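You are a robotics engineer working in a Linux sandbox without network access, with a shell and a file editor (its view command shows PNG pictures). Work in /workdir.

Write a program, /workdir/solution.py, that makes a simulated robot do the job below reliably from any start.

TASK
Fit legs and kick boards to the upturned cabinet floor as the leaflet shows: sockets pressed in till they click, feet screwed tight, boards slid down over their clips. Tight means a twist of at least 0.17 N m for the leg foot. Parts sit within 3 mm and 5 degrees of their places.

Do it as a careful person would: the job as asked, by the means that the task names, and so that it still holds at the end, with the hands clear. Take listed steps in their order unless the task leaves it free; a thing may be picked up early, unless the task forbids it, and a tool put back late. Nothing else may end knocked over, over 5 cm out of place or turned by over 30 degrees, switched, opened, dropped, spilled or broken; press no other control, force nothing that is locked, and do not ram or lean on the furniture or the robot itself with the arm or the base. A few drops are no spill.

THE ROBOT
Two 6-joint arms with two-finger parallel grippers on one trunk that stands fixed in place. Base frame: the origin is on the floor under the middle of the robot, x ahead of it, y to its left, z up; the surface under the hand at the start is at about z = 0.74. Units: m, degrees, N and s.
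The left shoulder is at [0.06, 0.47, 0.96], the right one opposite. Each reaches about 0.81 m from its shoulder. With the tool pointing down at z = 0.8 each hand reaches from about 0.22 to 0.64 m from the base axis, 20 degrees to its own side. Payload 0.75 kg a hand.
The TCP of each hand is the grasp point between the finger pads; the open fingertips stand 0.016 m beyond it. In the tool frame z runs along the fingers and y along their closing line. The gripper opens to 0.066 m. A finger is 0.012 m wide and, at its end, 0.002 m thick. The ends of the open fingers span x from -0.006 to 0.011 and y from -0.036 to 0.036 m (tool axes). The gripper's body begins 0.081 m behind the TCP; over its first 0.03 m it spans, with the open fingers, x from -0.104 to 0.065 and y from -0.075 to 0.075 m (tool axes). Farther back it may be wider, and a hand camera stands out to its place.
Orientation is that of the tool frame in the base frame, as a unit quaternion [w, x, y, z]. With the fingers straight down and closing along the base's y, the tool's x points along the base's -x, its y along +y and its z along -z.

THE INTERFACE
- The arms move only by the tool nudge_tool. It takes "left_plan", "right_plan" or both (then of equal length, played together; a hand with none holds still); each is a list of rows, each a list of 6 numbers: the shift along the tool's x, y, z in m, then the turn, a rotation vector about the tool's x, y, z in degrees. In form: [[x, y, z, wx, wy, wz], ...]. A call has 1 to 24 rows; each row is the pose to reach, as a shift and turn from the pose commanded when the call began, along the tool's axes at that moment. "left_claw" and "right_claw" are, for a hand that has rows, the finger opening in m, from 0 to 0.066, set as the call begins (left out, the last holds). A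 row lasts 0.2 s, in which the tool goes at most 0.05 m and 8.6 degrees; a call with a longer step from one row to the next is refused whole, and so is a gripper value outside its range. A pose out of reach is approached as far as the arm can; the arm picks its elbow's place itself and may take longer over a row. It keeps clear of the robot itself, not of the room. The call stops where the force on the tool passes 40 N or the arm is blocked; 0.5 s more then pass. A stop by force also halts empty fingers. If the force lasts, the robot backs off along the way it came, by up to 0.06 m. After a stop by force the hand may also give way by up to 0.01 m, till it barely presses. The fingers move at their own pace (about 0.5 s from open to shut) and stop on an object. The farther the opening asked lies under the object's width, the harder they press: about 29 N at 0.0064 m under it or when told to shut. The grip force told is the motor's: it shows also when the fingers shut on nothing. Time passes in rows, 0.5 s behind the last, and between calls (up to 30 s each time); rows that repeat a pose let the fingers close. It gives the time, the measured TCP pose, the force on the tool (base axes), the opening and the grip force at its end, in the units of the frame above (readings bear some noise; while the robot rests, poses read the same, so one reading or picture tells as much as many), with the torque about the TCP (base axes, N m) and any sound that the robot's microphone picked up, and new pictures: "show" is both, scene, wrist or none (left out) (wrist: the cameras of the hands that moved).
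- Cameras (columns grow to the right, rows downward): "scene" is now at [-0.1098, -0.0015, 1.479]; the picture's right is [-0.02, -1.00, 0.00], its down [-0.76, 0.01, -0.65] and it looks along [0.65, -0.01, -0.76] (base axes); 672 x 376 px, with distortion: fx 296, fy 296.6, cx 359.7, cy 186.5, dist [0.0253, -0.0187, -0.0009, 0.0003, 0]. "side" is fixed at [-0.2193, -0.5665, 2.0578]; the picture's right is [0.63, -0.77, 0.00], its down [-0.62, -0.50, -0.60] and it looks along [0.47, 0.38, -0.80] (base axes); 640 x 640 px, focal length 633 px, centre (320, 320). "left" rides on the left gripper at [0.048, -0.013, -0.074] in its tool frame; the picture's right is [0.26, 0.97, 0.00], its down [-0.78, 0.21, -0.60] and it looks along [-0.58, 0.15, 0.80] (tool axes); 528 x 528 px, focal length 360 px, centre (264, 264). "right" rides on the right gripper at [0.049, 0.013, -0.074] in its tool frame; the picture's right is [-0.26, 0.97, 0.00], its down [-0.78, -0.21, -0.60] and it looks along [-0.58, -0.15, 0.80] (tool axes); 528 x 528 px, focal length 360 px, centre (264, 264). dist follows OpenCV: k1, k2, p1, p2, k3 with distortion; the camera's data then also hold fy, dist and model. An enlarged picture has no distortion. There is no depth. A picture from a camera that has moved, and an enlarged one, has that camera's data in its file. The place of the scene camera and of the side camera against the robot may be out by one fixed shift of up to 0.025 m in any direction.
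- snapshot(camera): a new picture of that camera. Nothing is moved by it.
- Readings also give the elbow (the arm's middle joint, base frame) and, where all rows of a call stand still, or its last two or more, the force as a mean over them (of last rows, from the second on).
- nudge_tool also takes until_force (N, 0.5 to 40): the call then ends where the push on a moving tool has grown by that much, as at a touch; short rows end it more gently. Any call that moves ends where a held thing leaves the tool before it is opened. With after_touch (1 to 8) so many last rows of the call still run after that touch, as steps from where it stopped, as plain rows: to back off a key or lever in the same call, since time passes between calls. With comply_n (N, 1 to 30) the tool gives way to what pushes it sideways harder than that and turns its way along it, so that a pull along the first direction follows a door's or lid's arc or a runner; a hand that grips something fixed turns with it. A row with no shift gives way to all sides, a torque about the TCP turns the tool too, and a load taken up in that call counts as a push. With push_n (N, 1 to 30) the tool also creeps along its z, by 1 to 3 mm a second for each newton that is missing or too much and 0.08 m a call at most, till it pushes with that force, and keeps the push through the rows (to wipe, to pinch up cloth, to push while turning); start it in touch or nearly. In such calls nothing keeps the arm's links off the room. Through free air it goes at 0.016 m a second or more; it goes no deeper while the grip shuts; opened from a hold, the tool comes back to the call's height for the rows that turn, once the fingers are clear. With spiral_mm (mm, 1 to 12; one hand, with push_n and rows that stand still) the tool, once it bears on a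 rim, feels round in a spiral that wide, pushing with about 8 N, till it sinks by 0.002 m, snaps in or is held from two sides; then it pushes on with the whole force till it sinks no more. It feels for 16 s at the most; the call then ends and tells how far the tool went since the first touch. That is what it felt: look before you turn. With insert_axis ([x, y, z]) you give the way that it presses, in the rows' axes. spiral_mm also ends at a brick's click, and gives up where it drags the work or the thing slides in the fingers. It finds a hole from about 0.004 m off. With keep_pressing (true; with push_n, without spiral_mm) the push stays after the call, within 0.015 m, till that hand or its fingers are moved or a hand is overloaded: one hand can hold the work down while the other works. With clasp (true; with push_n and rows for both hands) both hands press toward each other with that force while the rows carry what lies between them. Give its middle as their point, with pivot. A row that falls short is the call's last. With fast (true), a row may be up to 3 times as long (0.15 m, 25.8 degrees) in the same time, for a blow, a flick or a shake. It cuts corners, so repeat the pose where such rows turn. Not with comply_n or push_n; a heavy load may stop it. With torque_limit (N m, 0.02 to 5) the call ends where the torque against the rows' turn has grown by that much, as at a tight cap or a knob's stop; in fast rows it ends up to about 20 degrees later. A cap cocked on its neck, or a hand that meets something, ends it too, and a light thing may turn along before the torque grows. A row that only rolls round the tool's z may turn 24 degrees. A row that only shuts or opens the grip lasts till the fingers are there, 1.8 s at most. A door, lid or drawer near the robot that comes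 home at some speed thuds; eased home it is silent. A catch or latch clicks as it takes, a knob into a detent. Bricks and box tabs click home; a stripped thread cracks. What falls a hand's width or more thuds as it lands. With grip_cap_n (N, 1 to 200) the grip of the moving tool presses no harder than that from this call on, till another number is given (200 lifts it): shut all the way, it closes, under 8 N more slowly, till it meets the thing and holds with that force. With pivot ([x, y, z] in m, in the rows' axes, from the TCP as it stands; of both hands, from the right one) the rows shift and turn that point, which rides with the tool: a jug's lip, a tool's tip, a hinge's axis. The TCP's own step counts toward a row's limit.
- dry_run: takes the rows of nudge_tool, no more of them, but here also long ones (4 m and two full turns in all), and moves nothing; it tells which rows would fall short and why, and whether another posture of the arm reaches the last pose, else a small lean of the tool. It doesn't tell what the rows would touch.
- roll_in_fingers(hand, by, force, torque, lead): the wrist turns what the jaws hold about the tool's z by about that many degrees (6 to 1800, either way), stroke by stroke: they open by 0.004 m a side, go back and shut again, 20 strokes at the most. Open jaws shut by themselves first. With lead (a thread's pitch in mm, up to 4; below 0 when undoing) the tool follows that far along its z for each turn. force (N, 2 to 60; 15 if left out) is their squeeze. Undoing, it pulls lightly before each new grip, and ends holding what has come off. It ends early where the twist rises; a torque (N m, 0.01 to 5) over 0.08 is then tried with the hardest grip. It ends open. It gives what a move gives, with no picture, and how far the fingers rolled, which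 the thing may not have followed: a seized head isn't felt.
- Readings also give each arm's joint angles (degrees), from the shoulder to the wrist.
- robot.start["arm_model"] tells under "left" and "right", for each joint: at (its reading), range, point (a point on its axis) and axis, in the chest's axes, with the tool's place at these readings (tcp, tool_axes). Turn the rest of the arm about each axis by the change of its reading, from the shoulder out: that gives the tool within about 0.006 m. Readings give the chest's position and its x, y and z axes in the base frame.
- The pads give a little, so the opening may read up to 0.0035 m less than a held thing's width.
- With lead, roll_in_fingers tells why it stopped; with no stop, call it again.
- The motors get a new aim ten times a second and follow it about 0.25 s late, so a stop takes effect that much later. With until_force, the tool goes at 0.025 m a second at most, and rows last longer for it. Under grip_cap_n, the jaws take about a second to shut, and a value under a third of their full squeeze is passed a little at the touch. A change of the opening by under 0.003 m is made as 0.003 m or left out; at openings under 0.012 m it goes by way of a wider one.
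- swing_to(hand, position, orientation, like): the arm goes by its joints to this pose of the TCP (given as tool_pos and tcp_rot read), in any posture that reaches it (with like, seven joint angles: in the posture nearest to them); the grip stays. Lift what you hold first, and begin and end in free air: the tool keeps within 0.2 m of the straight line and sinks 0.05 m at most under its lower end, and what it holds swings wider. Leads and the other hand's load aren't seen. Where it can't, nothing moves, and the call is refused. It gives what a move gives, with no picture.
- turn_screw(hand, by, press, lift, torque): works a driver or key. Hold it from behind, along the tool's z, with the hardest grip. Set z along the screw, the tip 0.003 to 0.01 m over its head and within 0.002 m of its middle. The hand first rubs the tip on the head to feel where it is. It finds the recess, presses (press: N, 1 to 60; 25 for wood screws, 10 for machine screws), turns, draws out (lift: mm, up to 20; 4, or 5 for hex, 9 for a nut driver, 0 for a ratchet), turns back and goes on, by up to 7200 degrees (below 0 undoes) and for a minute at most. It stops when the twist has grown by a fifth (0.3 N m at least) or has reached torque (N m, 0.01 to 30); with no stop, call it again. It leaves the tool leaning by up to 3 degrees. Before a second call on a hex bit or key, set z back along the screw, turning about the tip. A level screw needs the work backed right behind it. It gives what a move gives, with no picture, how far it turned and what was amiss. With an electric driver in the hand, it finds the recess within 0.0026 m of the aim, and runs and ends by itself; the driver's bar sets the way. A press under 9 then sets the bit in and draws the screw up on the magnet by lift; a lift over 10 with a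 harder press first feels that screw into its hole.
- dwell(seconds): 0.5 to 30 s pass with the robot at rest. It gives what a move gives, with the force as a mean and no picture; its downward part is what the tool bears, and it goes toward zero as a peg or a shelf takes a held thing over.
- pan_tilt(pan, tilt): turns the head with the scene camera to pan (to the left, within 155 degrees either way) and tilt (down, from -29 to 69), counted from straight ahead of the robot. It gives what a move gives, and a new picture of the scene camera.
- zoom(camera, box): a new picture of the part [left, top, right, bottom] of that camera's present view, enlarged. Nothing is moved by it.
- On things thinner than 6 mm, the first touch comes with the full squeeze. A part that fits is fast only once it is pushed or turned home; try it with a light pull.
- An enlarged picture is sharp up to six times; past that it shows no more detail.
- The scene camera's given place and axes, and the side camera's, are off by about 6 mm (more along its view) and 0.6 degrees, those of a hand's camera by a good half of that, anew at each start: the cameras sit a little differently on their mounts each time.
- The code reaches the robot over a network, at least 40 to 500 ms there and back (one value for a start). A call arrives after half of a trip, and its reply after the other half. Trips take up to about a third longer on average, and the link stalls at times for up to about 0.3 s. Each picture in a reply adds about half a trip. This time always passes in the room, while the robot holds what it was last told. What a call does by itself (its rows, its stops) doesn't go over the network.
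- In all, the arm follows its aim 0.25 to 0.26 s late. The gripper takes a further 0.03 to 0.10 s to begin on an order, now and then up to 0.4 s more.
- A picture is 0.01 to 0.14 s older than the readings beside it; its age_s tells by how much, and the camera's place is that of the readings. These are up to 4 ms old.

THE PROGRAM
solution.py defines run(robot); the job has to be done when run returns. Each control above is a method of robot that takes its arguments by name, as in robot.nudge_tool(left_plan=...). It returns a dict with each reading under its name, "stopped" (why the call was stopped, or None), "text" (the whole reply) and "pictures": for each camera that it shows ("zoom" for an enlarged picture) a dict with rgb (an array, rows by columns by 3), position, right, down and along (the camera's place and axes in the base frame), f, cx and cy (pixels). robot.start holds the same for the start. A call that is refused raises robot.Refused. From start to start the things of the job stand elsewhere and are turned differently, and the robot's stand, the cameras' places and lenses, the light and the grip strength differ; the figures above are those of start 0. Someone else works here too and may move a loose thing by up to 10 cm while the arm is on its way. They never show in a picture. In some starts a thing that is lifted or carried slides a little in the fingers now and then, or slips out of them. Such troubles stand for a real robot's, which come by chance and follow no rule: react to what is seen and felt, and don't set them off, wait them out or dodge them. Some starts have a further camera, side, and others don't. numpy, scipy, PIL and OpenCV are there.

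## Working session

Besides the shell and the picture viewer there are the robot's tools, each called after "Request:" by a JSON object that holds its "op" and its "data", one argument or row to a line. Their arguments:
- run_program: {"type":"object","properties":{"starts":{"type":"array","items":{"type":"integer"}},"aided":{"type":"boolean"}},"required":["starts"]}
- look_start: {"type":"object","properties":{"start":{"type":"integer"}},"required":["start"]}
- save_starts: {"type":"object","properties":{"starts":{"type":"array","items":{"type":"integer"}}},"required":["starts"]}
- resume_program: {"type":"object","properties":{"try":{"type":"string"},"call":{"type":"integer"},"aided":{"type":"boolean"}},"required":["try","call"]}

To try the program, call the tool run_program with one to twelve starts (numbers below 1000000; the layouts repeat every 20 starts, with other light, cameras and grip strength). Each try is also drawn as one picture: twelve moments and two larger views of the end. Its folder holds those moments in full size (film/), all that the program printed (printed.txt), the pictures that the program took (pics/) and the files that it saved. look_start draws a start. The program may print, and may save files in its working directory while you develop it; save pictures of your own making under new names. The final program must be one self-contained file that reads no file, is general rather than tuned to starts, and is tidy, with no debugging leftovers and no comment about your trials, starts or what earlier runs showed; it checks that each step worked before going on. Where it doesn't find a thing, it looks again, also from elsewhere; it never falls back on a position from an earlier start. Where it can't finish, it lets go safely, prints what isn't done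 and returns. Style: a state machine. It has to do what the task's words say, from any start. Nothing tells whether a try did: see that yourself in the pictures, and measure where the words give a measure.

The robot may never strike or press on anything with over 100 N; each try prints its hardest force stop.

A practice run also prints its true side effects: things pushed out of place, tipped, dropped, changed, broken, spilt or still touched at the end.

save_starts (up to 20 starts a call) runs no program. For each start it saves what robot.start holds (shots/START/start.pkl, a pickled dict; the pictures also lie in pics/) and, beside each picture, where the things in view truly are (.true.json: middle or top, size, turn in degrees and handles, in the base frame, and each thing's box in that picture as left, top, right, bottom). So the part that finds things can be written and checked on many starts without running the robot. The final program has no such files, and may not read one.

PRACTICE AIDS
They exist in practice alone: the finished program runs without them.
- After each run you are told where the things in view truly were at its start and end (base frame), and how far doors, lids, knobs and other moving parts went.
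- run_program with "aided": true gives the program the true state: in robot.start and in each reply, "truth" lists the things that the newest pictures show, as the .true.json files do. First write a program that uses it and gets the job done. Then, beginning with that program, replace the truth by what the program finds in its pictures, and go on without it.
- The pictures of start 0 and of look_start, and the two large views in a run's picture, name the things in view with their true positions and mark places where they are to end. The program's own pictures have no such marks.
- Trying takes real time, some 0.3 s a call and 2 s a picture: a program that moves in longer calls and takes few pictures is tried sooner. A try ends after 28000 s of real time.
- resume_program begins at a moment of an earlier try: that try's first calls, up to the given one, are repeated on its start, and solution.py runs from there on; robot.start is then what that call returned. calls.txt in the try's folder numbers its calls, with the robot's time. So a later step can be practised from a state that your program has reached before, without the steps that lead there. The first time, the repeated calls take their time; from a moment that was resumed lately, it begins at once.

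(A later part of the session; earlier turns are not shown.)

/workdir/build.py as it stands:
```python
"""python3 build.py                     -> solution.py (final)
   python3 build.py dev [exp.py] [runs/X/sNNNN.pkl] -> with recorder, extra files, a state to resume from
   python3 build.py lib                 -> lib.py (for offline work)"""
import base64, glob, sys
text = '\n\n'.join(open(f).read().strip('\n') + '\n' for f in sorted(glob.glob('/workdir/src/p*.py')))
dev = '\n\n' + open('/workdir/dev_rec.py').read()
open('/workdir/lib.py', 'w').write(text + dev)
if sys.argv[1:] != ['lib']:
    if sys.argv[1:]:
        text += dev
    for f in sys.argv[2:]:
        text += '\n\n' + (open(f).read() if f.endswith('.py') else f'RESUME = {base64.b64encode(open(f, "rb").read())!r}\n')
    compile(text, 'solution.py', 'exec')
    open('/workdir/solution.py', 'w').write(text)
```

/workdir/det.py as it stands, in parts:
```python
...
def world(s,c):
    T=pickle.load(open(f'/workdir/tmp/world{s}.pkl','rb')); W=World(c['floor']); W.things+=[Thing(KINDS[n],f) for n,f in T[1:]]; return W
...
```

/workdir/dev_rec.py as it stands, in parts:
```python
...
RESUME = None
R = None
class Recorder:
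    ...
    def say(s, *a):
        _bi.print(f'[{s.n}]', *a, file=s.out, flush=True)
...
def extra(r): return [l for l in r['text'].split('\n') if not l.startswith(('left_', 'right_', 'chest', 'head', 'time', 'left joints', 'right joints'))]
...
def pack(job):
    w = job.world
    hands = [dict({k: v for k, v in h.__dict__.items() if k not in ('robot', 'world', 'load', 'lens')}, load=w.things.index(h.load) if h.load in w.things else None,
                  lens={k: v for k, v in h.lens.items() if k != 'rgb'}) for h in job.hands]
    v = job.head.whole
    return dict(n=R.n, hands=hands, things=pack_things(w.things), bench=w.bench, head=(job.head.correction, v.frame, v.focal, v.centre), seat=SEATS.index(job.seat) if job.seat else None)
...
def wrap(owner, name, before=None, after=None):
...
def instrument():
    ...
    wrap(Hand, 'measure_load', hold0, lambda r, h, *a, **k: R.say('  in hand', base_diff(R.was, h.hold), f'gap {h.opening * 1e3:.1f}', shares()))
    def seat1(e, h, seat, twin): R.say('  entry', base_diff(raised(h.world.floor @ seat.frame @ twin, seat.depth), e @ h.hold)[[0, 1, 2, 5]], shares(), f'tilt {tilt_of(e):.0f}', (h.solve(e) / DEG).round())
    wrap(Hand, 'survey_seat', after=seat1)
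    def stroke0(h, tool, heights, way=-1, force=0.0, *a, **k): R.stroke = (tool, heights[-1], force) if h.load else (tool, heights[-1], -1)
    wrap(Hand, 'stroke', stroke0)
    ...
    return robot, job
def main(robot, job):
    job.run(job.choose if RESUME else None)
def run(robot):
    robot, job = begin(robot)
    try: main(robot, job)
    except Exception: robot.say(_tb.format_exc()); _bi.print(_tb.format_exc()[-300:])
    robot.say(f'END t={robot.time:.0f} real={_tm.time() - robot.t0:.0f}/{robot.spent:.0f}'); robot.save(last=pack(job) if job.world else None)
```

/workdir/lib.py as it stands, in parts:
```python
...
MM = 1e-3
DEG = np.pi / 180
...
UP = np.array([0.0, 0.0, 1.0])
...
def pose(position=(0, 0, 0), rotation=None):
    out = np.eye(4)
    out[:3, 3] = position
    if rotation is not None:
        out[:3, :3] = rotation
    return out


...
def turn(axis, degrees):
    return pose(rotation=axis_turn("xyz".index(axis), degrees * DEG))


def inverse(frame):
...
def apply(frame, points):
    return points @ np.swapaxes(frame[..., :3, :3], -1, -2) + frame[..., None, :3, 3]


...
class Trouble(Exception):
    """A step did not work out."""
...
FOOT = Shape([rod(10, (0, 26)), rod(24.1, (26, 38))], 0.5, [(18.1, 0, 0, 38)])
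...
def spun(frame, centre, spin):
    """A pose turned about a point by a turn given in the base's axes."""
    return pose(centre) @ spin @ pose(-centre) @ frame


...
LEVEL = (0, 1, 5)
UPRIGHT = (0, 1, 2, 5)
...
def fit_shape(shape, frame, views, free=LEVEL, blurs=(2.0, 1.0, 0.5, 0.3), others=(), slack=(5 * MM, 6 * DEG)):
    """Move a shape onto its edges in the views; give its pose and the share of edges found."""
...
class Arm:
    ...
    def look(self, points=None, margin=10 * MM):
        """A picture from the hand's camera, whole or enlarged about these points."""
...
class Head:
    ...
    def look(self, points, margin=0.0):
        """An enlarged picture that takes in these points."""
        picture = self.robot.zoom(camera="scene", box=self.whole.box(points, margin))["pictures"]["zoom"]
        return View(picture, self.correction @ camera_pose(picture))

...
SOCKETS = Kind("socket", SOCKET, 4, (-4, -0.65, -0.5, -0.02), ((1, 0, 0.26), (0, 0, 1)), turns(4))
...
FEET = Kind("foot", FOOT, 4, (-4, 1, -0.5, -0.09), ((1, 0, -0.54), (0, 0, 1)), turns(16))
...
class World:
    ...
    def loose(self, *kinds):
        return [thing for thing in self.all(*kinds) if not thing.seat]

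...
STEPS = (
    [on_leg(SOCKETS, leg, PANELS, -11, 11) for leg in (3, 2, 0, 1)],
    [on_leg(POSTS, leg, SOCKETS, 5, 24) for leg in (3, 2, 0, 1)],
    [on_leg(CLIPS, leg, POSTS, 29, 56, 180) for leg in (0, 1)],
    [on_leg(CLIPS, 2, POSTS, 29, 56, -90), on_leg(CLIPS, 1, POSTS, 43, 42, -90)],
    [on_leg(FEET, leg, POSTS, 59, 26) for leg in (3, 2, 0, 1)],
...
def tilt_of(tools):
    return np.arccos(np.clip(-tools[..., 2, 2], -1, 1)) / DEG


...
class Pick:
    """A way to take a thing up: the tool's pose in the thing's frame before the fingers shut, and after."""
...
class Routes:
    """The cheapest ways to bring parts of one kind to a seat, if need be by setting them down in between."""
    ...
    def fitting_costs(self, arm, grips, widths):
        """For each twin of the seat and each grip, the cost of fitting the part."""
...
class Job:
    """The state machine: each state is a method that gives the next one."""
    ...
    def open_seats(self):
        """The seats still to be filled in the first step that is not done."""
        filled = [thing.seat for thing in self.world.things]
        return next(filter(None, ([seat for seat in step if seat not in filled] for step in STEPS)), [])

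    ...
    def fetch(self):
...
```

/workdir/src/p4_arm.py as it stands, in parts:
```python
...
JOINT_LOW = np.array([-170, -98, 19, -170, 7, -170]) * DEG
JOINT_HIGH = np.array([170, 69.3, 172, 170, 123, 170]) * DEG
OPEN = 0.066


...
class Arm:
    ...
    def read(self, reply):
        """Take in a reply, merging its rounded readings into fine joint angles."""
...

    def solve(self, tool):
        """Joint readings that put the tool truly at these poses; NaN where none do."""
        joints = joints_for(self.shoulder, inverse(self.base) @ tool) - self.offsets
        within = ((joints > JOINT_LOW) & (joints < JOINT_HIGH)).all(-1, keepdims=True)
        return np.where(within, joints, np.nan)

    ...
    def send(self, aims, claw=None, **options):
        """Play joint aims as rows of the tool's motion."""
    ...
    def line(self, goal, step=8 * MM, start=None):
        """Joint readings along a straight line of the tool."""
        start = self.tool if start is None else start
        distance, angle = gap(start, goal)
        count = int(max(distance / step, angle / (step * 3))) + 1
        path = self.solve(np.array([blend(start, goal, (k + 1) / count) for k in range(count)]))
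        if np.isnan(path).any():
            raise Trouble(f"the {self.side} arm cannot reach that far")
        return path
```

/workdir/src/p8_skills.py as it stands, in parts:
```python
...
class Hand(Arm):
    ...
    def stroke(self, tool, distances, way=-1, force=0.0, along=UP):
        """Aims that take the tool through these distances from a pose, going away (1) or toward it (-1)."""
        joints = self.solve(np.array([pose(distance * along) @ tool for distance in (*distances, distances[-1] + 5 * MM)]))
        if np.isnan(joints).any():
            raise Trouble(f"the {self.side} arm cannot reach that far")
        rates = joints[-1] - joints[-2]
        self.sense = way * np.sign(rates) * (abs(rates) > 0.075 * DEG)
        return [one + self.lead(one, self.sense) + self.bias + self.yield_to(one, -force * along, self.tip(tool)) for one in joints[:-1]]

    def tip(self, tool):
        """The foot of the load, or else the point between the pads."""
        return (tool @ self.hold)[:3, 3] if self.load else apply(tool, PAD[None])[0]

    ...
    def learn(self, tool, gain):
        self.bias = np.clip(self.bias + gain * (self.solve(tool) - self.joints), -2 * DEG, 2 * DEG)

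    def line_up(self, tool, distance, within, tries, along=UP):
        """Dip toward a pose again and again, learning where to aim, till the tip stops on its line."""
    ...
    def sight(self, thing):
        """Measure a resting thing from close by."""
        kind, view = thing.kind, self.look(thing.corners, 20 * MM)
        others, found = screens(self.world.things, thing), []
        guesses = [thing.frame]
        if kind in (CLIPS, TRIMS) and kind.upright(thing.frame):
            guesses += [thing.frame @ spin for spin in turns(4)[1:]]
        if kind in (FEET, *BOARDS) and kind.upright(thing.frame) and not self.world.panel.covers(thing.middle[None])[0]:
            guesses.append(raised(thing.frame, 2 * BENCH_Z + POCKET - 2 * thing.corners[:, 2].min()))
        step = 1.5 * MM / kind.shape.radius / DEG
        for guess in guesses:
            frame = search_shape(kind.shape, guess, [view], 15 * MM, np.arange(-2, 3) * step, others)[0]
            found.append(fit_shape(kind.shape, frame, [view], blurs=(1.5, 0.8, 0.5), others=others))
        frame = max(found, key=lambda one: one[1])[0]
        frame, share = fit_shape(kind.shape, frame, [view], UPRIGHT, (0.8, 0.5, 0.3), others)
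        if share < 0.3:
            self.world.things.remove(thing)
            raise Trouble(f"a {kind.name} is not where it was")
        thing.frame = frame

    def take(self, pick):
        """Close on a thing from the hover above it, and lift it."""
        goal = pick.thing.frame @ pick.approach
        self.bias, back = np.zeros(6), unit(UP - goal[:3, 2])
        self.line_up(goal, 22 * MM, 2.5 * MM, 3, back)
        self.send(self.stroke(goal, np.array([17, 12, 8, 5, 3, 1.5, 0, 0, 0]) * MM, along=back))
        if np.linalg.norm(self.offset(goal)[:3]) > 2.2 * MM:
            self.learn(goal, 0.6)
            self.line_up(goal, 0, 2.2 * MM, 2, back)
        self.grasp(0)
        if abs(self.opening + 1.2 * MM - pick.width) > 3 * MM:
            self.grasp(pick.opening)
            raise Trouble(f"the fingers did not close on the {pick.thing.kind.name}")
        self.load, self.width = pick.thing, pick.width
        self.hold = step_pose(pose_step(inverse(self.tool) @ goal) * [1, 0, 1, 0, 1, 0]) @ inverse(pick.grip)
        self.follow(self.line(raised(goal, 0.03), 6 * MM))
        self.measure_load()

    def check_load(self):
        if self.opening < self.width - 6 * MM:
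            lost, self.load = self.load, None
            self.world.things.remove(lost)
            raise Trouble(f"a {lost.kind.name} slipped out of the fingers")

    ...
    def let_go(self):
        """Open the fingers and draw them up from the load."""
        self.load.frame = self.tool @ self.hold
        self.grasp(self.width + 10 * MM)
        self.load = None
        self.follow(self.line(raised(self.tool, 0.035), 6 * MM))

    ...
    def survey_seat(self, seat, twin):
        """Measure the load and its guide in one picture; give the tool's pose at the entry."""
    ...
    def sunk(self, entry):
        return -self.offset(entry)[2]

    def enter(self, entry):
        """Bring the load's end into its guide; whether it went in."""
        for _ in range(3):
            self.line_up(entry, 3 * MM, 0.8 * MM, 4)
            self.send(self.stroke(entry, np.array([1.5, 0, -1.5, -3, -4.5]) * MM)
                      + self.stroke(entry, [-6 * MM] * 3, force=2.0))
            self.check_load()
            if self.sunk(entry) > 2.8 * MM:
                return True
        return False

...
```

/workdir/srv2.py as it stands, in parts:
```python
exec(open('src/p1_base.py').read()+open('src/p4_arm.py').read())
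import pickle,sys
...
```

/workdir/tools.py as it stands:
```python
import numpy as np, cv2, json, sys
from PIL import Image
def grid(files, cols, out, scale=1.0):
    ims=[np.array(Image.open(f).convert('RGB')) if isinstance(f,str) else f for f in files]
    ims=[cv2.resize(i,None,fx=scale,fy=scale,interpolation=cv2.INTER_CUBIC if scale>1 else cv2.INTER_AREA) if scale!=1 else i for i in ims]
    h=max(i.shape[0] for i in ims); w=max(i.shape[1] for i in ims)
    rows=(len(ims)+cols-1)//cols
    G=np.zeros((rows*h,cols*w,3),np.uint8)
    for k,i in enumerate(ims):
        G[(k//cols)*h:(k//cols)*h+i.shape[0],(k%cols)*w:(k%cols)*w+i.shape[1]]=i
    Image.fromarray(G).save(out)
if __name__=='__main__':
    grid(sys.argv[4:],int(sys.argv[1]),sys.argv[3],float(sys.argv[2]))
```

```bash
cd /workdir && python3 - <<'E'
import re
p='src/p8_skills.py'; s=open(p).read()
a=s.index("    def enter(self, entry):"); 
s=s[:a]+'''    def peck(self, entry):
        """Dip the load's end into its guide, and aim better where it lands beside it; whether it went in."""
        self.send(self.stroke(entry, [8 * MM] * 2, 1) + self.stroke(entry, np.arange(7, -5, -1.5) * MM)
                  + self.stroke(entry, [-5.5 * MM] * 3, force=1.0))
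        self.check_load()
        offset = self.offset(entry)
        if self.sunk(entry) > 1.5 * MM:
            self.send(self.stroke(self.tool, np.array([-1.5, -3, -4, -4, -4]) * MM, force=5.0))
        if self.sunk(entry) > 4.5 * MM:
            return True
        self.learn(pose(-offset[:3] * [1, 1, 0]) @ spun(self.tool, self.tip(self.tool), turn("z", -offset[5] / DEG)), 0.5)
        return False

    def slide(self, entry, depth):
        """Take the load down along its guide."""
        while self.sunk(entry) < depth - 2.5 * MM:
            before = self.sunk(entry)
            for force in (0, 4, 9):
                heights = -np.linspace(self.sunk(entry), min(before + 20 * MM, depth), 7)
                self.send(self.stroke(entry, np.r_[heights, heights[-1]], force=force))
                if self.sunk(entry) > min(before + 8 * MM, depth - 2.5 * MM):
                    break
            else:
                return

    def press(self, entry, depth, forces):
        """Press the load home, harder and harder till it clicks; give how deep it went."""
        self.heard = ""
        for force in forces:
            self.send(self.stroke(pose((depth - self.sunk(entry)) * -UP) @ self.tool, [0] * 3, force=force))
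            if self.heard:
                break
        reached = self.sunk(entry)
        self.send(self.stroke(self.tool, [0] * 2))
        return reached

    def enter(self, seat, twin):
        """Bring the load's end into its guide; give the tool's pose at the entry."""
        self.bias = np.zeros(6)
        for _ in range(4):
            entry = self.survey_seat(seat, twin)
            self.line_up(entry, 3 * MM, 1.5 * MM, 2)
            if any(self.peck(entry) for _ in range(6)):
                return entry
            self.send(self.stroke(entry, [10 * MM] * 3, 1))
        raise Trouble(f"the {seat.kind.name} would not go in")

    def fit(self, seat, twin):
        """Set the load into a seat."""
        entry, depth = self.enter(seat, twin), seat.depth - seat.short
        if seat.kind is SOCKETS:
            reached = self.press(entry, depth, (12, 18, 24, 30, 36, 43))
            if not self.heard:
                raise Trouble("the socket did not click")
        else:
            self.slide(entry, depth)
            reached = self.press(entry, depth, (4,))
        if abs(reached - depth) > 3 * MM:
            raise Trouble(f"the {seat.kind.name} stuck on its way down")
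        thing = self.load
        self.let_go()
        thing.frame, thing.seat = self.world.floor @ seat.frame, seat
'''
s=s.replace("joints = self.solve(np.array([pose(distance * along) @ tool for distance in (*distances, distances[-1] + 5 * MM)]))",
"joints = self.solve(np.array([pose(distance * along) @ tool for distance in (*distances, distances[-1] + 5 * MM)]), SLACK)")
s=s.replace("gain * (self.solve(tool) - self.joints)","gain * (self.solve(tool, SLACK) - self.joints)")
open(p,'w').write(s)
p='src/p4_arm.py'; s=open(p).read()
s=s.replace('''    def solve(self, tool):''','''    def solve(self, tool, slack=0.0):''')
s=s.replace("within = ((joints > JOINT_LOW) & (joints < JOINT_HIGH))","within = ((joints > JOINT_LOW - slack) & (joints < JOINT_HIGH + slack))")
s=s.replace("OPEN = 0.066\n","SLACK = np.array([2, 2, 6, 2, 2, 2]) * DEG\nOPEN = 0.066\n")
s=s.replace("for k in range(count)]))\n","for k in range(count)]), SLACK)\n")
open(p,'w').write(s)
p='dev_rec.py'; s=open(p).read()
s=s.replace("R.stroke = (tool, heights[-1], force) if h.load else (tool, heights[-1], -1)","R.stroke = (getattr(R, 'entry', tool) if h.load and getattr(R, 'entry', None) is not None else tool, heights[-1], force if h.load else -1)")
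s=s.replace("    def seat1(e, h, seat, twin): R.say(","    wrap(Hand, 'take', lambda *a: setattr(R, 'entry', None))\n    def seat1(e, h, seat, twin): R.entry = e; R.say(")
s=s.replace("def main(robot, job):\n    job.run(job.choose if RESUME else None)","""def resume_state(job):
    hand = next((h for h in job.hands if h.load), None)
    if not hand: return job.choose
    job.routes = Routes(job.world, job.hands, job.seat); grip = inverse(hand.hold); r = job.routes
    k = np.abs(r.twins[:, None] @ r.grips - grip).sum((2, 3)).min(0).argmin()
    job.pick = Pick(0, hand.load, hand, grip, grip, k, hand.width, hand.width + .01)
    return job.deliver
def main(robot, job):
    job.run(resume_state(job) if RESUME else None)""")
open(p,'w').write(s)
E
cat > exp14.py <<'E'
def main(robot, job):
    real = Job.choose
    def choose(job):
        if job.open_seats()[0].kind is FEET:
            _pk.dump(pack(job), open(f's{R.n:04d}.pkl', 'wb')); return None
        return real(job)
    Job.choose = choose
    job.run(resume_state(job))
E
python3 build.py dev exp14.py runs/021_start0/s0310.pkl; sed -n 305,312p runs/021_start0/calls.txt | cut -c1-100
```

```text
305 580.5 s nudge_tool
306 582.8 s nudge_tool
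307 585.4 s nudge_tool
308 586.9 s nudge_tool
309 588.5 s nudge_tool
310 588.5 s zoom
311 594.1 s nudge_tool
312 598.1 s nudge_tool
```

Request:
{"op": "resume_program", "data": {
  "try": "021_start0",
  "call": 310
}}

```text
start 0: the program ran to its end; ended at 965 s after 174 calls; force stops 0; side effects: none; picture: runs/022_start0/film.png
truly, at the start (base frame, m): leg post middle [0.671, 0.342, 0.78], turned -5.0 degrees; leg post middle [0.285, 0.141, 0.78], turned -83.0 degrees; leg post middle [0.472, 0.499, 0.78], turned 76.0 degrees; leg post middle [0.61, 0.279, 0.78], turned -123.0 degrees; kick board clip middle [0.569, 0.416, 0.747], turned 128.0 degrees; kick board clip middle [0.427, 0.42, 0.747], turned 111.0 degrees; kick board clip middle [0.307, 0.559, 0.747], turned 176.0 degrees; kick board clip middle [0.756, 0.391, 0.747], turned -66.0 degrees; long kick board middle [0.731, -0.405, 0.785], turned 83.0 degrees; short kick board middle [0.308, -0.344, 0.785], turned 101.0 degrees; corner trim middle [0.658, -0.416, 0.785], turned -128.0 degrees; leg socket middle [0.335, 0.252, 0.76], turned -94.0 degrees; leg socket middle [0.309, 0.366, 0.76], turned -83.0 degrees; leg socket middle [0.671, 0.05, 0.76], turned -35.0 degrees; leg socket middle [0.501, 0.255, 0.76], turned -158.0 degrees; leg foot middle [0.563, -0.42, 0.759], turned -98.0 degrees
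truly, at the end (base frame, m): leg post middle [0.412, -0.036, 0.803], turned -90.0 degrees; leg post middle [0.542, -0.036, 0.803], turned -180.0 degrees; leg post middle [0.412, 0.133, 0.803], turned 90.0 degrees; leg post middle [0.542, 0.133, 0.803], turned -90.0 degrees; kick board clip middle [0.404, -0.036, 0.795], turned -90.0 degrees; kick board clip middle [0.542, -0.044, 0.794], turned 0.0 degrees; kick board clip middle [0.403, 0.133, 0.794], turned -90.0 degrees; kick board clip middle [0.412, -0.043, 0.809], turned 0.0 degrees; long kick board middle [0.731, -0.405, 0.785], turned 83.0 degrees; short kick board middle [0.308, -0.344, 0.785], turned 101.0 degrees; corner trim middle [0.658, -0.416, 0.785], turned -128.0 degrees; leg socket middle [0.542, -0.036, 0.767], turned -180.0 degrees; leg socket middle [0.542, 0.134, 0.767], turned -90.0 degrees; leg socket middle [0.412, -0.036, 0.768], turned 0.0 degrees; leg socket middle [0.412, 0.134, 0.767], turned -90.0 degrees; leg foot middle [0.563, -0.42, 0.759], turned -98.0 degrees
```

```bash
cd /workdir; cat runs/022_start0/o.txt | cut -c1-150; ls runs/022_start0 | grep '^s' | tr '\n' ' '
```

```text
[313]   in hand [ 0.15 -0.18 -0.29 -0.03 -0.03 -0.22] gap 29.2 0.77
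[313]   entry [-1.21 -0.78 -0.71 -0.2 ] 0.70 tilt 15 [-54.  56.  41.  -4.  71.  42.]
[314]     to 0.0 F0: [ 1.   0.5  1.5 -0.  -0.1 -0. ] [ 1. -1.  2.]
[315]     to -5.5 F1: [ 1.  -1.  -5.3 -0.3 -0.1  0.3] [ 0. -1.  1.]
[316]     to -4.0 F5: [  0.7  -0.8 -11.   -0.   -0.3  -0.2] [ 2. -2.  3.]
[317]     to -24.0 F0: [  0.9  -1.  -22.1  -0.2  -0.3   0.2] [ 0. -0.  1.]
[318]     to 0.0 F4: [  0.8  -1.  -23.6  -0.1  -0.4  -0.2] [ 2. -2.  6.]
[319]     to 0.0 F0: [  0.7  -1.  -23.6   0.   -0.4  -0.2] [ 1. -0.  1.]
[325]   floor [-0.07  0.11 -0.02] 0.79
[327] == clip #8 left at [307. 557. 747.] tilt 5 cost 0.8 t=622 real=53/51
[330]   seen [ 0.38  0.92 -2.04 -0.26] 0.77 0.57 0.58 0.57 0.82
[331]     free [-1.3 -1.  -0.1 -0.2  0.3  0.2] [0. 0. 2.]
[332]     free [ 1.9  2.5  1.8  0.4 -0.5  0.1] [-2.  1. 12.]
[333]     free [ 0.2  0.7  1.4 -0.1  0.   0.3] [-2. -1. 13.]
[336]   in hand [-1.21  0.8  -0.62  0.1  -0.42  0.07] gap 36.5 0.80
[338]   in hand [ 0.11 -0.08 -0.09  0.28  0.3  -0.02] gap 36.5 0.83
[338]   entry [ 0.4  -0.07 -1.64  0.22] 0.72 tilt 5 [-47.  32.  83.  10.  62. -46.]
[339]     to 0.0 F0: [ 1.4  2.   2.3  0.2  0.2 -0.1] [0. 1. 1.]
[340]     to 0.0 F0: [ 0.1 -0.3  3.6 -0.2 -0.2  0. ] [-0. -0.  1.]
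[341]     to -5.5 F1: [-0.3  0.4 -6.  -0.1 -0.1  0.2] [ 1. -0.  1.]
[342]     to -4.0 F5: [ -1.9   1.9 -14.    0.3   0.3   0.2] [ 1. -0.  2.]
[343]     to -34.0 F0: [ -0.   -0.5 -33.3  -0.1  -0.1   0.2] [-0. -1.  1.]
[344]     to -53.3 F0: [ -0.    0.2 -52.   -0.   -0.2   0.1] [0. 0. 0.]
[345]     to -56.0 F0: [ -0.1   0.5 -55.    0.1  -0.3   0. ] [-0.  2.  5.]
[346]     to 0.0 F4: [  0.    0.2 -55.4  -0.1  -0.4   0.1] [1. 1. 7.]
[347]     to 0.0 F0: [ -0.   -0.  -55.7  -0.1  -0.4   0.1] [ 0. -1.  5.]
[353]   floor [0.   0.02 0.01] 0.79
[355] == clip #9 left at [568. 413. 747.] tilt 20 cost 0.8 t=674 real=130/126
[358]   seen [-1.47  0.36 -1.87 -0.03] 0.76 0.55 0.56 0.55 0.82
[359]     free [-1.   2.1 -0.4 -0.   0.3  0.3] [-0.  1.  1.]
[360]     free [ 1.1  1.7  2.5  0.3 -0.1  0.1] [-2.  1.  6.]
[361]     free [ 0.5  0.3  2.5 -0.   0.   0. ] [-1.  1.  8.]
[364]   in hand [-0.4   0.79 -0.8   0.43 -0.12  0.22] gap 36.5 0.83
[367]   in hand [-0.08  0.1   0.25 -0.23 -0.28 -0.11] gap 36.5 0.83
[367]   entry [ 0.02 -0.08 -1.04 -1.11] 0.67 tilt 20 [-63.  58.  36.  23.  77. -61.]
[368]     to 0.0 F0: [1.4 2.9 1.2 0.4 0.2 0.4] [0. 2. 1.]
[369]     to 0.0 F0: [ 2.3  0.2  2.8 -0.2 -0.1  0.1] [1. 0. 1.]
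[370]     to -5.5 F1: [-0.1  0.6 -8.4 -0.1  0.1  0. ] [ 1. -3.  2.]
[371]     to -4.0 F5: [ -0.7   1.8 -17.7  -0.    0.5   0.3] [ 4. -4.  3.]
[372]     to -37.7 F0: [  0.6   0.4 -38.6   0.    0.   -0.1] [-1.  1.  1.]
[373]     to -56.0 F0: [  1.2  -0.6 -55.   -0.1  -0.2  -0.2] [ 0. -1.  2.]
[374]     to 0.0 F4: [  1.7  -0.7 -55.8  -0.1  -0.4  -0.2] [1. 1. 6.]
[375]     to 0.0 F0: [  1.8  -0.6 -55.8  -0.1  -0.4  -0.2] [-2.  4.  5.]
[381]   floor [-0.02 -0.01 -0.01] 0.79
[383] == clip #10 left at [426. 418. 747.] tilt 10 cost 0.6 t=731 real=230/209
[385]   seen [ 1.01  1.2  -1.85 -0.2 ] 0.79 0.60 0.61 0.60 0.85
[386]     free [-1.  -1.2 -0.   0.2 -0.1 -0.2] [-1. -0.  1.]
[387]     free [ 1.5 -1.5  1.7  0.   0.1  0.1] [-6.  0.  7.]
[388]     free [ 1.8 -0.7  1.9 -0.4 -0.3  0.2] [-6.  1. 10.]
[391]   in hand [-1.65  0.82  0.09  0.19 -0.32 -0.32] gap 36.5 0.87
[394]   in hand [ 0.49 -0.02  2.47 -0.04  2.31 -0.08] gap 36.5 0.86
[395]     to 0.0 F0: [-1.4 -3.1  0.6 -0.3 -0.2 -0.2] [0. 0. 1.]
[396]     to 0.0 F0: [-0.7 -0.2  1.4  0.1  0.2 -0. ] [-1.  0.  1.]
[397]     to -2.5 F0: [ 0.8 -1.1 -1.5 -0.1 -0.1  0. ] [0. 1. 5.]
[403]   floor [ 0.  0. -0.] 0.79
[405] == clip #10 right at [360.  43. 765.] tilt 25 cost 1.2 t=790 real=295/273
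[408]   seen [ 0.92  1.48 -1.84  0.17] 0.71 0.54 0.53 0.67 0.84
[409]     free [ 1.3  2.2  2.7  0.6 -0.4  0.1] [-1. -2.  2.]
[410]     free [ 0.2  1.   2.1  0.2 -0.1  0.1] [-0. -0.  2.]
[411]     free [ 0.1 -0.1  1.8  0.  -0.1  0.1] [-2. -4.  4.]
[414]   in hand [-0.48 -0.61 -0.75  0.09 -0.12  0.18] gap 52.6 0.80
[417]   in hand [-0.2  -0.1   0.35  0.22 -0.26  0.09] gap 52.6 0.72
[417]   entry [ 1.83  0.91 -1.36 -0.16] 0.76 tilt 25 [ 48.  57.  39. -21.  66.  51.]
[418]     to 0.0 F0: [-0.7  0.2  2.8 -0.1 -0.2 -0. ] [1. 0. 1.]
[419]     to -5.5 F1: [ 0.5  1.2  0.4  0.2 -0.5  0.1] [-1. -1.  8.]
[420]     to -5.5 F1: [-0.4 -0.6 -6.7 -0.2  0.   0. ] [0. 1. 1.]
[421]     to -4.0 F5: [ -2.6  -3.  -18.5  -0.6   1.   -0. ] [1. 1. 1.]
[422]     to -38.5 F0: [  1.3  -0.6 -30.    0.2  -0.1  -0.1] [-4. -3. 10.]
[423]     to -50.0 F0: [  3.3   0.9 -30.2   0.5  -1.    0.1] [-7. -6. 17.]
[424]     to -50.0 F4: [ -1.4  -2.7 -55.1  -0.3   0.8  -0.1] [2. 1. 1.]
[425]     to 0.0 F4: [ -1.   -2.5 -55.5  -0.2   0.6  -0.1] [-2. -2.  5.]
[426]     to 0.0 F0: [ -1.2  -2.6 -55.4  -0.3   0.7  -0.1] [-4. -4.  2.]
[432]   floor [ 0.07  0.14 -0.16] 0.79
[434] == clip #11 left at [754. 386. 747.] tilt 45 cost 4.9 t=848 real=413/375
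[436]   seen [ 2.67  2.24 -0.68 -0.19] 0.88 0.64 0.71 0.64 0.88
[437]     free [-0.3 -1.3  0.7 -0.   0.1 -0.3] [-6.  2.  2.]
[438]     free [ 0.7 -1.   3.9  0.2 -0.1  0. ] [-9.  2.  4.]
[439]     free [ 2.1 -1.4  3.8  0.1 -0.2 -0. ] [-10.   1.   7.]
[440]     free [ 0.4 -1.2  3.8  0.1 -0.2  0.2] [-12.   1.   7.]
[443]   in hand [-2.75  0.76  1.08  0.21 -0.41  0.04] gap 36.5 0.79
[446]   in hand [ 0.02  0.16 -0.04 -0.28 -0.01 -0.15] gap 36.5 0.79
[447]     to 0.0 F0: [ 0.8 -0.4  1.3  0.1 -0.   0. ] [-0.  3.  2.]
[448]     to -2.5 F0: [ 1.1 -2.1 -0.2 -0.4 -0.1 -0.2] [-1.  2.  2.]
[454]   floor [ 0.03 -0.02 -0.  ] 0.79
[456] == clip #11 right at [360.  43. 765.] tilt 15 cost 0.5 t=909 real=476/436
[459]   seen [-0.56 -1.89 -1.99 -0.31] 0.79 0.57 0.59 0.60 0.87
[460]     free [-0.7  2.6  0.2  0.3 -0.1  0.8] [-2. -3.  1.]
[461]     free [-0.7 -0.8 -1.5 -0.4  0.2  0. ] [-2. -2.  0.]
[462]     free [-1.   3.   4.   0.7 -0.2 -0.2] [-1. -2.  1.]
[463]     free [-0.6 -0.2  1.2 -0.1 -0.  -0.4] [-4. -6.  4.]
[466]   in hand [-1.27 -0.67 -0.8  -0.25 -0.53 -0.29] gap 36.5 0.78
[469]   in hand [-0.11 -0.    2.37  0.23 -4.22  0.33] gap 36.5 0.76
[469]   entry [-0.46  1.23 -1.13  0.02] 0.69 tilt 11 [ 50.  41.  65.   6.  64. -44.]
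[470]     to 0.0 F0: [-0.4 -0.9  1.1 -0.1 -0.1  0. ] [-1. -2.  1.]
[471]     to -5.5 F1: [ 0.2  0.8 -4.7  0.1 -0.1  0.2] [0. 0. 1.]
[472]     to -4.0 F5: [ -1.4  -1.6 -14.7  -0.5   0.4   0.2] [1. 1. 1.]
[473]     to -34.7 F0: [  0.6   0.9 -33.3  -0.    0.1  -0.2] [1. 1. 1.]
[474]     to -42.0 F0: [  0.7   1.1 -40.7   0.    0.1  -0.2] [0. 1. 1.]
[475]     to 0.0 F4: [  0.5   1.  -41.7   0.1   0.   -0.2] [-1. -2.  6.]
[476]     to 0.0 F0: [  0.2   1.  -41.6  -0.    0.2  -0.1] [-2. -2.  1.]
[482]   floor [ 0.   -0.09  0.02] 0.79
[484] END t=964 real=566/524
s0310.pkl s0327.pkl s0336.pkl s0355.pkl s0364.pkl s0383.pkl s0391.pkl s0405.pkl s0414.pkl s0434.pkl s0443.pkl s0456.pkl s0466.pkl s0484.pkl solution.py 
```

View /workdir/runs/022_start0/film.png

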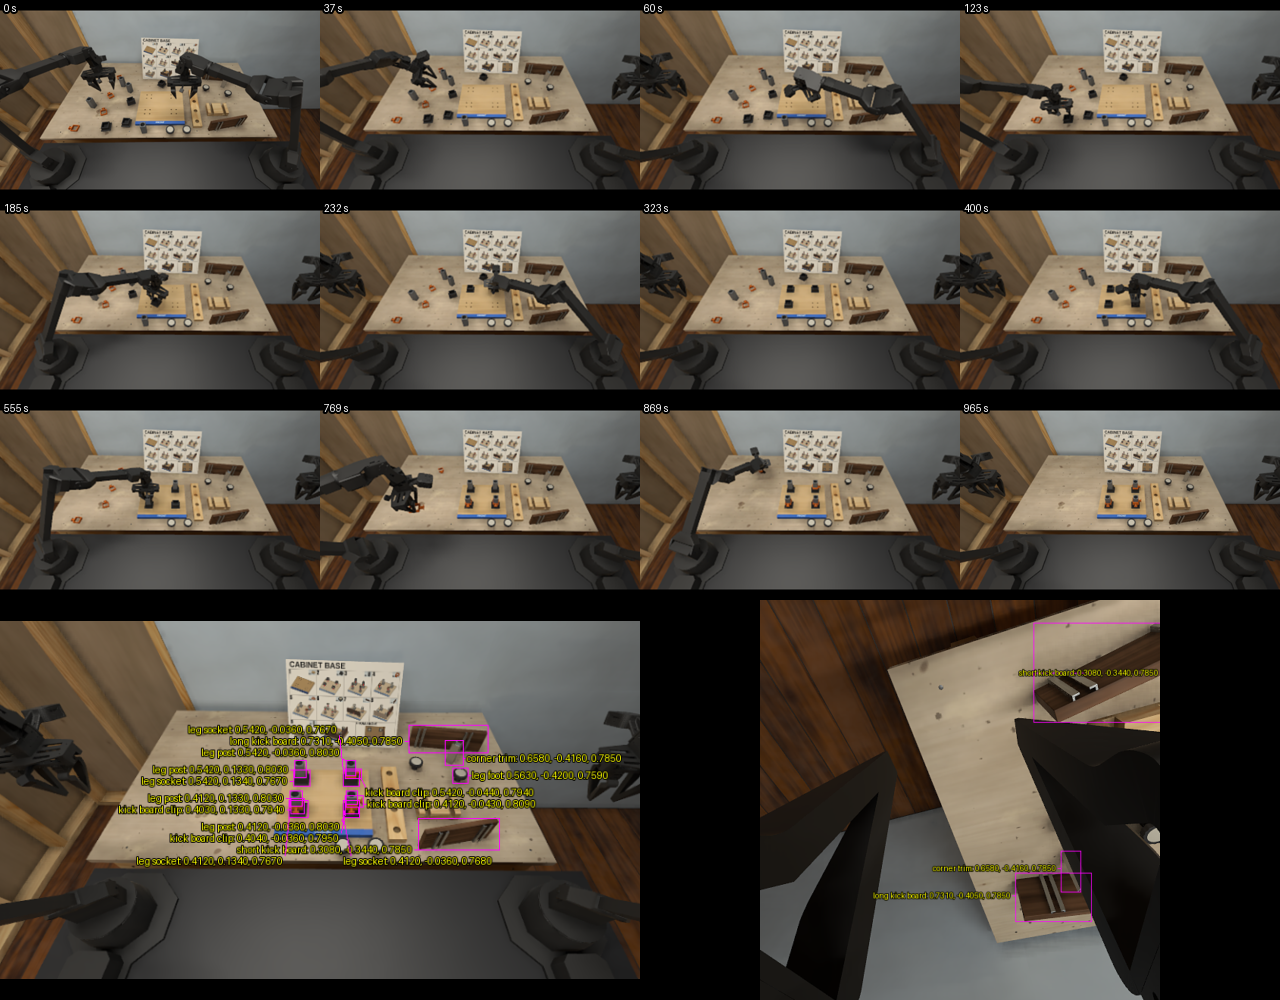

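```bash
cd /workdir
python3 - <<'E'
p='src/p8_skills.py'; s=open(p).read()
s=s.replace("fit_shape(kind.shape, frame, [view], UPRIGHT, (0.8, 0.5, 0.3), others)","fit_shape(kind.shape, frame, [view], LEVEL, (0.8, 0.5, 0.3), others)")
s=s.replace("if np.linalg.norm(self.offset(goal)[:3]) > 2.2 * MM:","if np.linalg.norm(self.offset(goal)[:3] * [1, 1, 0.7]) > 2.2 * MM:")
s=s.replace("if self.sunk(entry) > 1.5 * MM:\n            self.send(self.stroke(self.tool, np.array([-1.5, -3, -4, -4, -4]) * MM, force=5.0))","if 1.5 * MM < self.sunk(entry) <= 4.5 * MM:\n            self.send(self.stroke(self.tool, np.array([-1.5, -3, -4, -4, -4]) * MM, force=3.0))")
open(p,'w').write(s)
E
cat > exp15.py <<'E'
def main(robot, job):
    job.seat = seat = STEPS[4][3]
    w = job.world
    job.routes = r = Routes(w, job.hands, seat)
    picks = [p for t in w.loose(FEET) for p in r.picks(t) if tilt_of(t.frame @ p.grip) < 1 and r.extra[p.index] < 1 and p.arm.side == 'right']
    job.pick = p = min(picks, key=lambda p: p.cost + r.values[1, p.index]); h = p.arm
    R.say(p.thing.middle, p.cost, r.values[1, p.index])
    job.fetch()
    costs = r.fitting_costs(h, inverse(h.hold)[None], np.array([h.width]))[:, 0]
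    entry = h.enter(seat, r.twins[costs.argmin()])
    h.slide(entry, seat.depth); h.press(entry, seat.depth, (4,))
    _pk.dump(pack(job), open(f's{R.n:04d}.pkl', 'wb'))
    for k in range(8):
        rep = robot.roll_in_fingers(hand='right', by=180, force=15, torque=0.05, lead=2)
        h.read(rep); R.say(k, h.offset(entry) * np.repeat([1e3, 1 / DEG], 3), h.force, h.moment, extra(rep))
        v = h.look(apply(entry @ h.hold, FOOT.corners), 30 * MM); cv2.imwrite(f'w{k}.png', v.rgb[..., ::-1])
        v = job.head.look(apply(entry @ h.hold, FOOT.corners), 60 * MM); cv2.imwrite(f'h{k}.png', v.rgb[..., ::-1])
E
python3 build.py dev exp15.py runs/022_start0/s0484.pkl; tail -2 runs/022_start0/calls.txt
```

```text
483 964.4 s zoom
484 964.5 s zoom
```

Request:
{"op": "resume_program", "data": {
  "try": "022_start0",
  "call": 484
}}

```text
start 0: the program ran to its end; ended at 1109 s after 45 calls; force stops 0; side effects: leg foot is still touched; picture: runs/023_start0/film.png
truly, at the start (base frame, m): leg post middle [0.671, 0.342, 0.78], turned -5.0 degrees; leg post middle [0.285, 0.141, 0.78], turned -83.0 degrees; leg post middle [0.472, 0.499, 0.78], turned 76.0 degrees; leg post middle [0.61, 0.279, 0.78], turned -123.0 degrees; kick board clip middle [0.569, 0.416, 0.747], turned 128.0 degrees; kick board clip middle [0.427, 0.42, 0.747], turned 111.0 degrees; kick board clip middle [0.307, 0.559, 0.747], turned 176.0 degrees; kick board clip middle [0.756, 0.391, 0.747], turned -66.0 degrees; long kick board middle [0.731, -0.405, 0.785], turned 83.0 degrees; short kick board middle [0.308, -0.344, 0.785], turned 101.0 degrees; corner trim middle [0.658, -0.416, 0.785], turned -128.0 degrees; leg socket middle [0.335, 0.252, 0.76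], turned -94.0 degrees; leg socket middle [0.309, 0.366, 0.76], turned -83.0 degrees; leg socket middle [0.671, 0.05, 0.76], turned -35.0 degrees; leg socket middle [0.501, 0.255, 0.76], turned -158.0 degrees; leg foot middle [0.563, -0.42, 0.759], turned -98.0 degrees
truly, at the end (base frame, m): leg post middle [0.412, -0.034, 0.804], turned -90.0 degrees; leg post middle [0.543, -0.036, 0.803], turned -180.0 degrees; leg post middle [0.412, 0.133, 0.803], turned 91.0 degrees; leg post middle [0.542, 0.134, 0.803], turned -90.0 degrees; kick board clip middle [0.405, -0.035, 0.794], turned -90.0 degrees; kick board clip middle [0.648, 0.005, 0.747], turned -73.0 degrees; kick board clip middle [0.403, 0.134, 0.794], turned -89.0 degrees; kick board clip middle [0.413, -0.042, 0.808], turned 0.0 degrees; long kick board middle [0.731, -0.405, 0.785], turned 83.0 degrees; short kick board middle [0.308, -0.344, 0.785], turned 101.0 degrees; corner trim middle [0.658, -0.416, 0.785], turned -128.0 degrees; leg socket middle [0.543, -0.036, 0.767], turned -180.0 degrees; leg socket middle [0.542, 0.134, 0.767], turned -90.0 degrees; leg socket middle [0.413, -0.036, 0.767], turned 0.0 degrees; leg socket middle [0.412, 0.134, 0.767], turned -90.0 degrees; leg foot middle [0.411, -0.03, 0.852], turned -142.0 degrees
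```

```bash
cd /workdir; cat runs/023_start0/o.txt | cut -c1-600; python3 -c "
from tools import grid
import glob
grid(sorted(glob.glob('runs/023_start0/w?.png')),4,'tmp/s.jpg',.6)"
```

```text
[484] [ 0.56 -0.42  0.76] 6.3379778629176235e-06 0.0007793028934060477
[486]   seen [ 0.31 -1.1   0.   -0.64] 0.81 0.42 0.65
[487]     free [-2.3  1.8 -1.7 -0.2  0.4  0.4] [-1.  0.  1.]
[488]     free [ 1.6  0.5  0.9  0.3 -0.4 -0.2] [ 0. -0.  2.]
[489]     free [ 2.6  0.   2.5  0.1 -0.4 -0.1] [-2. -0.  2.]
[490]     free [ 2.8 -1.1  2.7 -0.1 -0.7  0.1] [ 1. -0.  0.]
[491]     free [ 1.2 -0.6  0.4 -0.  -0.3  0. ] [1. 0. 1.]
[494]   in hand [ 1.49 -0.18 -0.7  -0.18  1.81  3.1 ] gap 47.0 0.61
[497]   in hand [-0.28  0.09  4.31 -0.36 -0.51 -4.36] gap 47.0 0.64
[497]   entry [ 1.05  0.42 -2.53  0.41] 0.76 tilt 1 [52. 47. 50. -2. 80.  7.]
[498]     to 0.0 F0: [-1.8  0.2  1.4 -0.2  0.1  0.1] [-2. -1.  1.]
[499]     to 0.0 F0: [ 0.4  1.8  5.1  0.3 -0.   0.1] [0. 0. 1.]
[500]     to -5.5 F1: [-1.1 -0.2 -6.8 -0.1  0.2  0.2] [2. 2. 6.]
[501]     to -26.0 F0: [ 1.9  2.7 -7.2  1.  -0.8  0.2] [-2. -2. 18.]
[502]     to -26.0 F4: [ 1.9  2.6 -7.4  1.1 -0.8 -0.1] [-2. -2. 22.]
[503]     to -26.0 F9: [ 2.1  2.7 -7.7  1.3 -1.1 -0. ] [-0. -0. 26.]
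[504]     to 0.0 F4: [ 4.5  5.  -7.6  2.3 -1.9  0. ] [-2. -3. 22.]
[505]     to 0.0 F0: [ 4.3  4.9 -7.1  2.2 -1.9  0. ] [-4. -5.  4.]
[506]    !! roll_in_fingers None the twist at the wrist rose to the torque asked for
[506] 0 [  6.69   4.13  -7.73   2.78  -1.49 -18.32] [ 3.3  2.4 -0.2] [-0.02 -0.03 -0.05] ['fingers rolled: 19.0', 'strokes: 2', 'stopped: the twist at the wrist rose to the torque asked for']
[509]    !! roll_in_fingers None the twist at the wrist rose to the torque asked for
[509] 1 [  7.01   1.74  -7.03   2.72  -1.31 -32.93] [ 2.2  2.  -0.4] [-0.07 -0.03  0.02] ['fingers rolled: 6.0', 'strokes: 2', 'stopped: the twist at the wrist rose to the torque asked for']
[512]    !! roll_in_fingers None the twist at the wrist rose to the torque asked for
[512] 2 [  8.24  -1.51  -7.05   2.56  -1.27 -49.69] [-0.1 -1.1 -1.3] [-0.03  0.01 -0.05] ['fingers rolled: 0.0', 'strokes: 2', 'stopped: the twist at the wrist rose to the torque asked for']
[515]    !! roll_in_fingers None the twist at the wrist rose to the torque asked for
[515] 3 [  7.45  -4.98  -7.37   2.14  -1.04 -66.4 ] [ 1.9  2.1 -0.2] [-0.05  0.03 -0.01] ['fingers rolled: 11.0', 'strokes: 2', 'stopped: the twist at the wrist rose to the torque asked for']
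[518]    !! roll_in_fingers None the twist at the wrist rose to the torque asked for
[518] 4 [  5.81  -5.53  -6.33   1.97  -0.7  -78.22] [-0.8  0.  -0.1] [-0.04 -0.04 -0.05] ['fingers rolled: 0.0', 'strokes: 2', 'stopped: the twist at the wrist rose to the torque asked for']
[521]    !! roll_in_fingers None the twist at the wrist rose to the torque asked for
[521] 5 [  6.05  -5.44  -1.15   1.97  -0.59 -89.05] [0.1 0.9 0.3] [-0.04 -0.02  0.  ] ['fingers rolled: 8.0', 'strokes: 2', 'stopped: the twist at the wrist rose to the torque asked for']
[524]    !! roll_in_fingers None the twist at the wrist rose to the torque asked for
[524] 6 [   4.58   -6.32    1.95    1.55   -0.58 -100.02] [-3.8 -4.8 -0.8] [ 0.05 -0.03 -0.06] ['fingers rolled: 6.0', 'strokes: 2', 'stopped: the twist at the wrist rose to the torque asked for']
[527]    !! roll_in_fingers None the grip shut on nothing
[527] 7 [  12.99  -17.21    0.98    0.95   -1.41 -100.73] [-2.8 -6.1  1.4] [-0.03  0.07  0.06] ['fingers rolled: 0.0', 'strokes: 0', 'stopped: the grip shut on nothing']
[529] END t=1109 real=276/273
```

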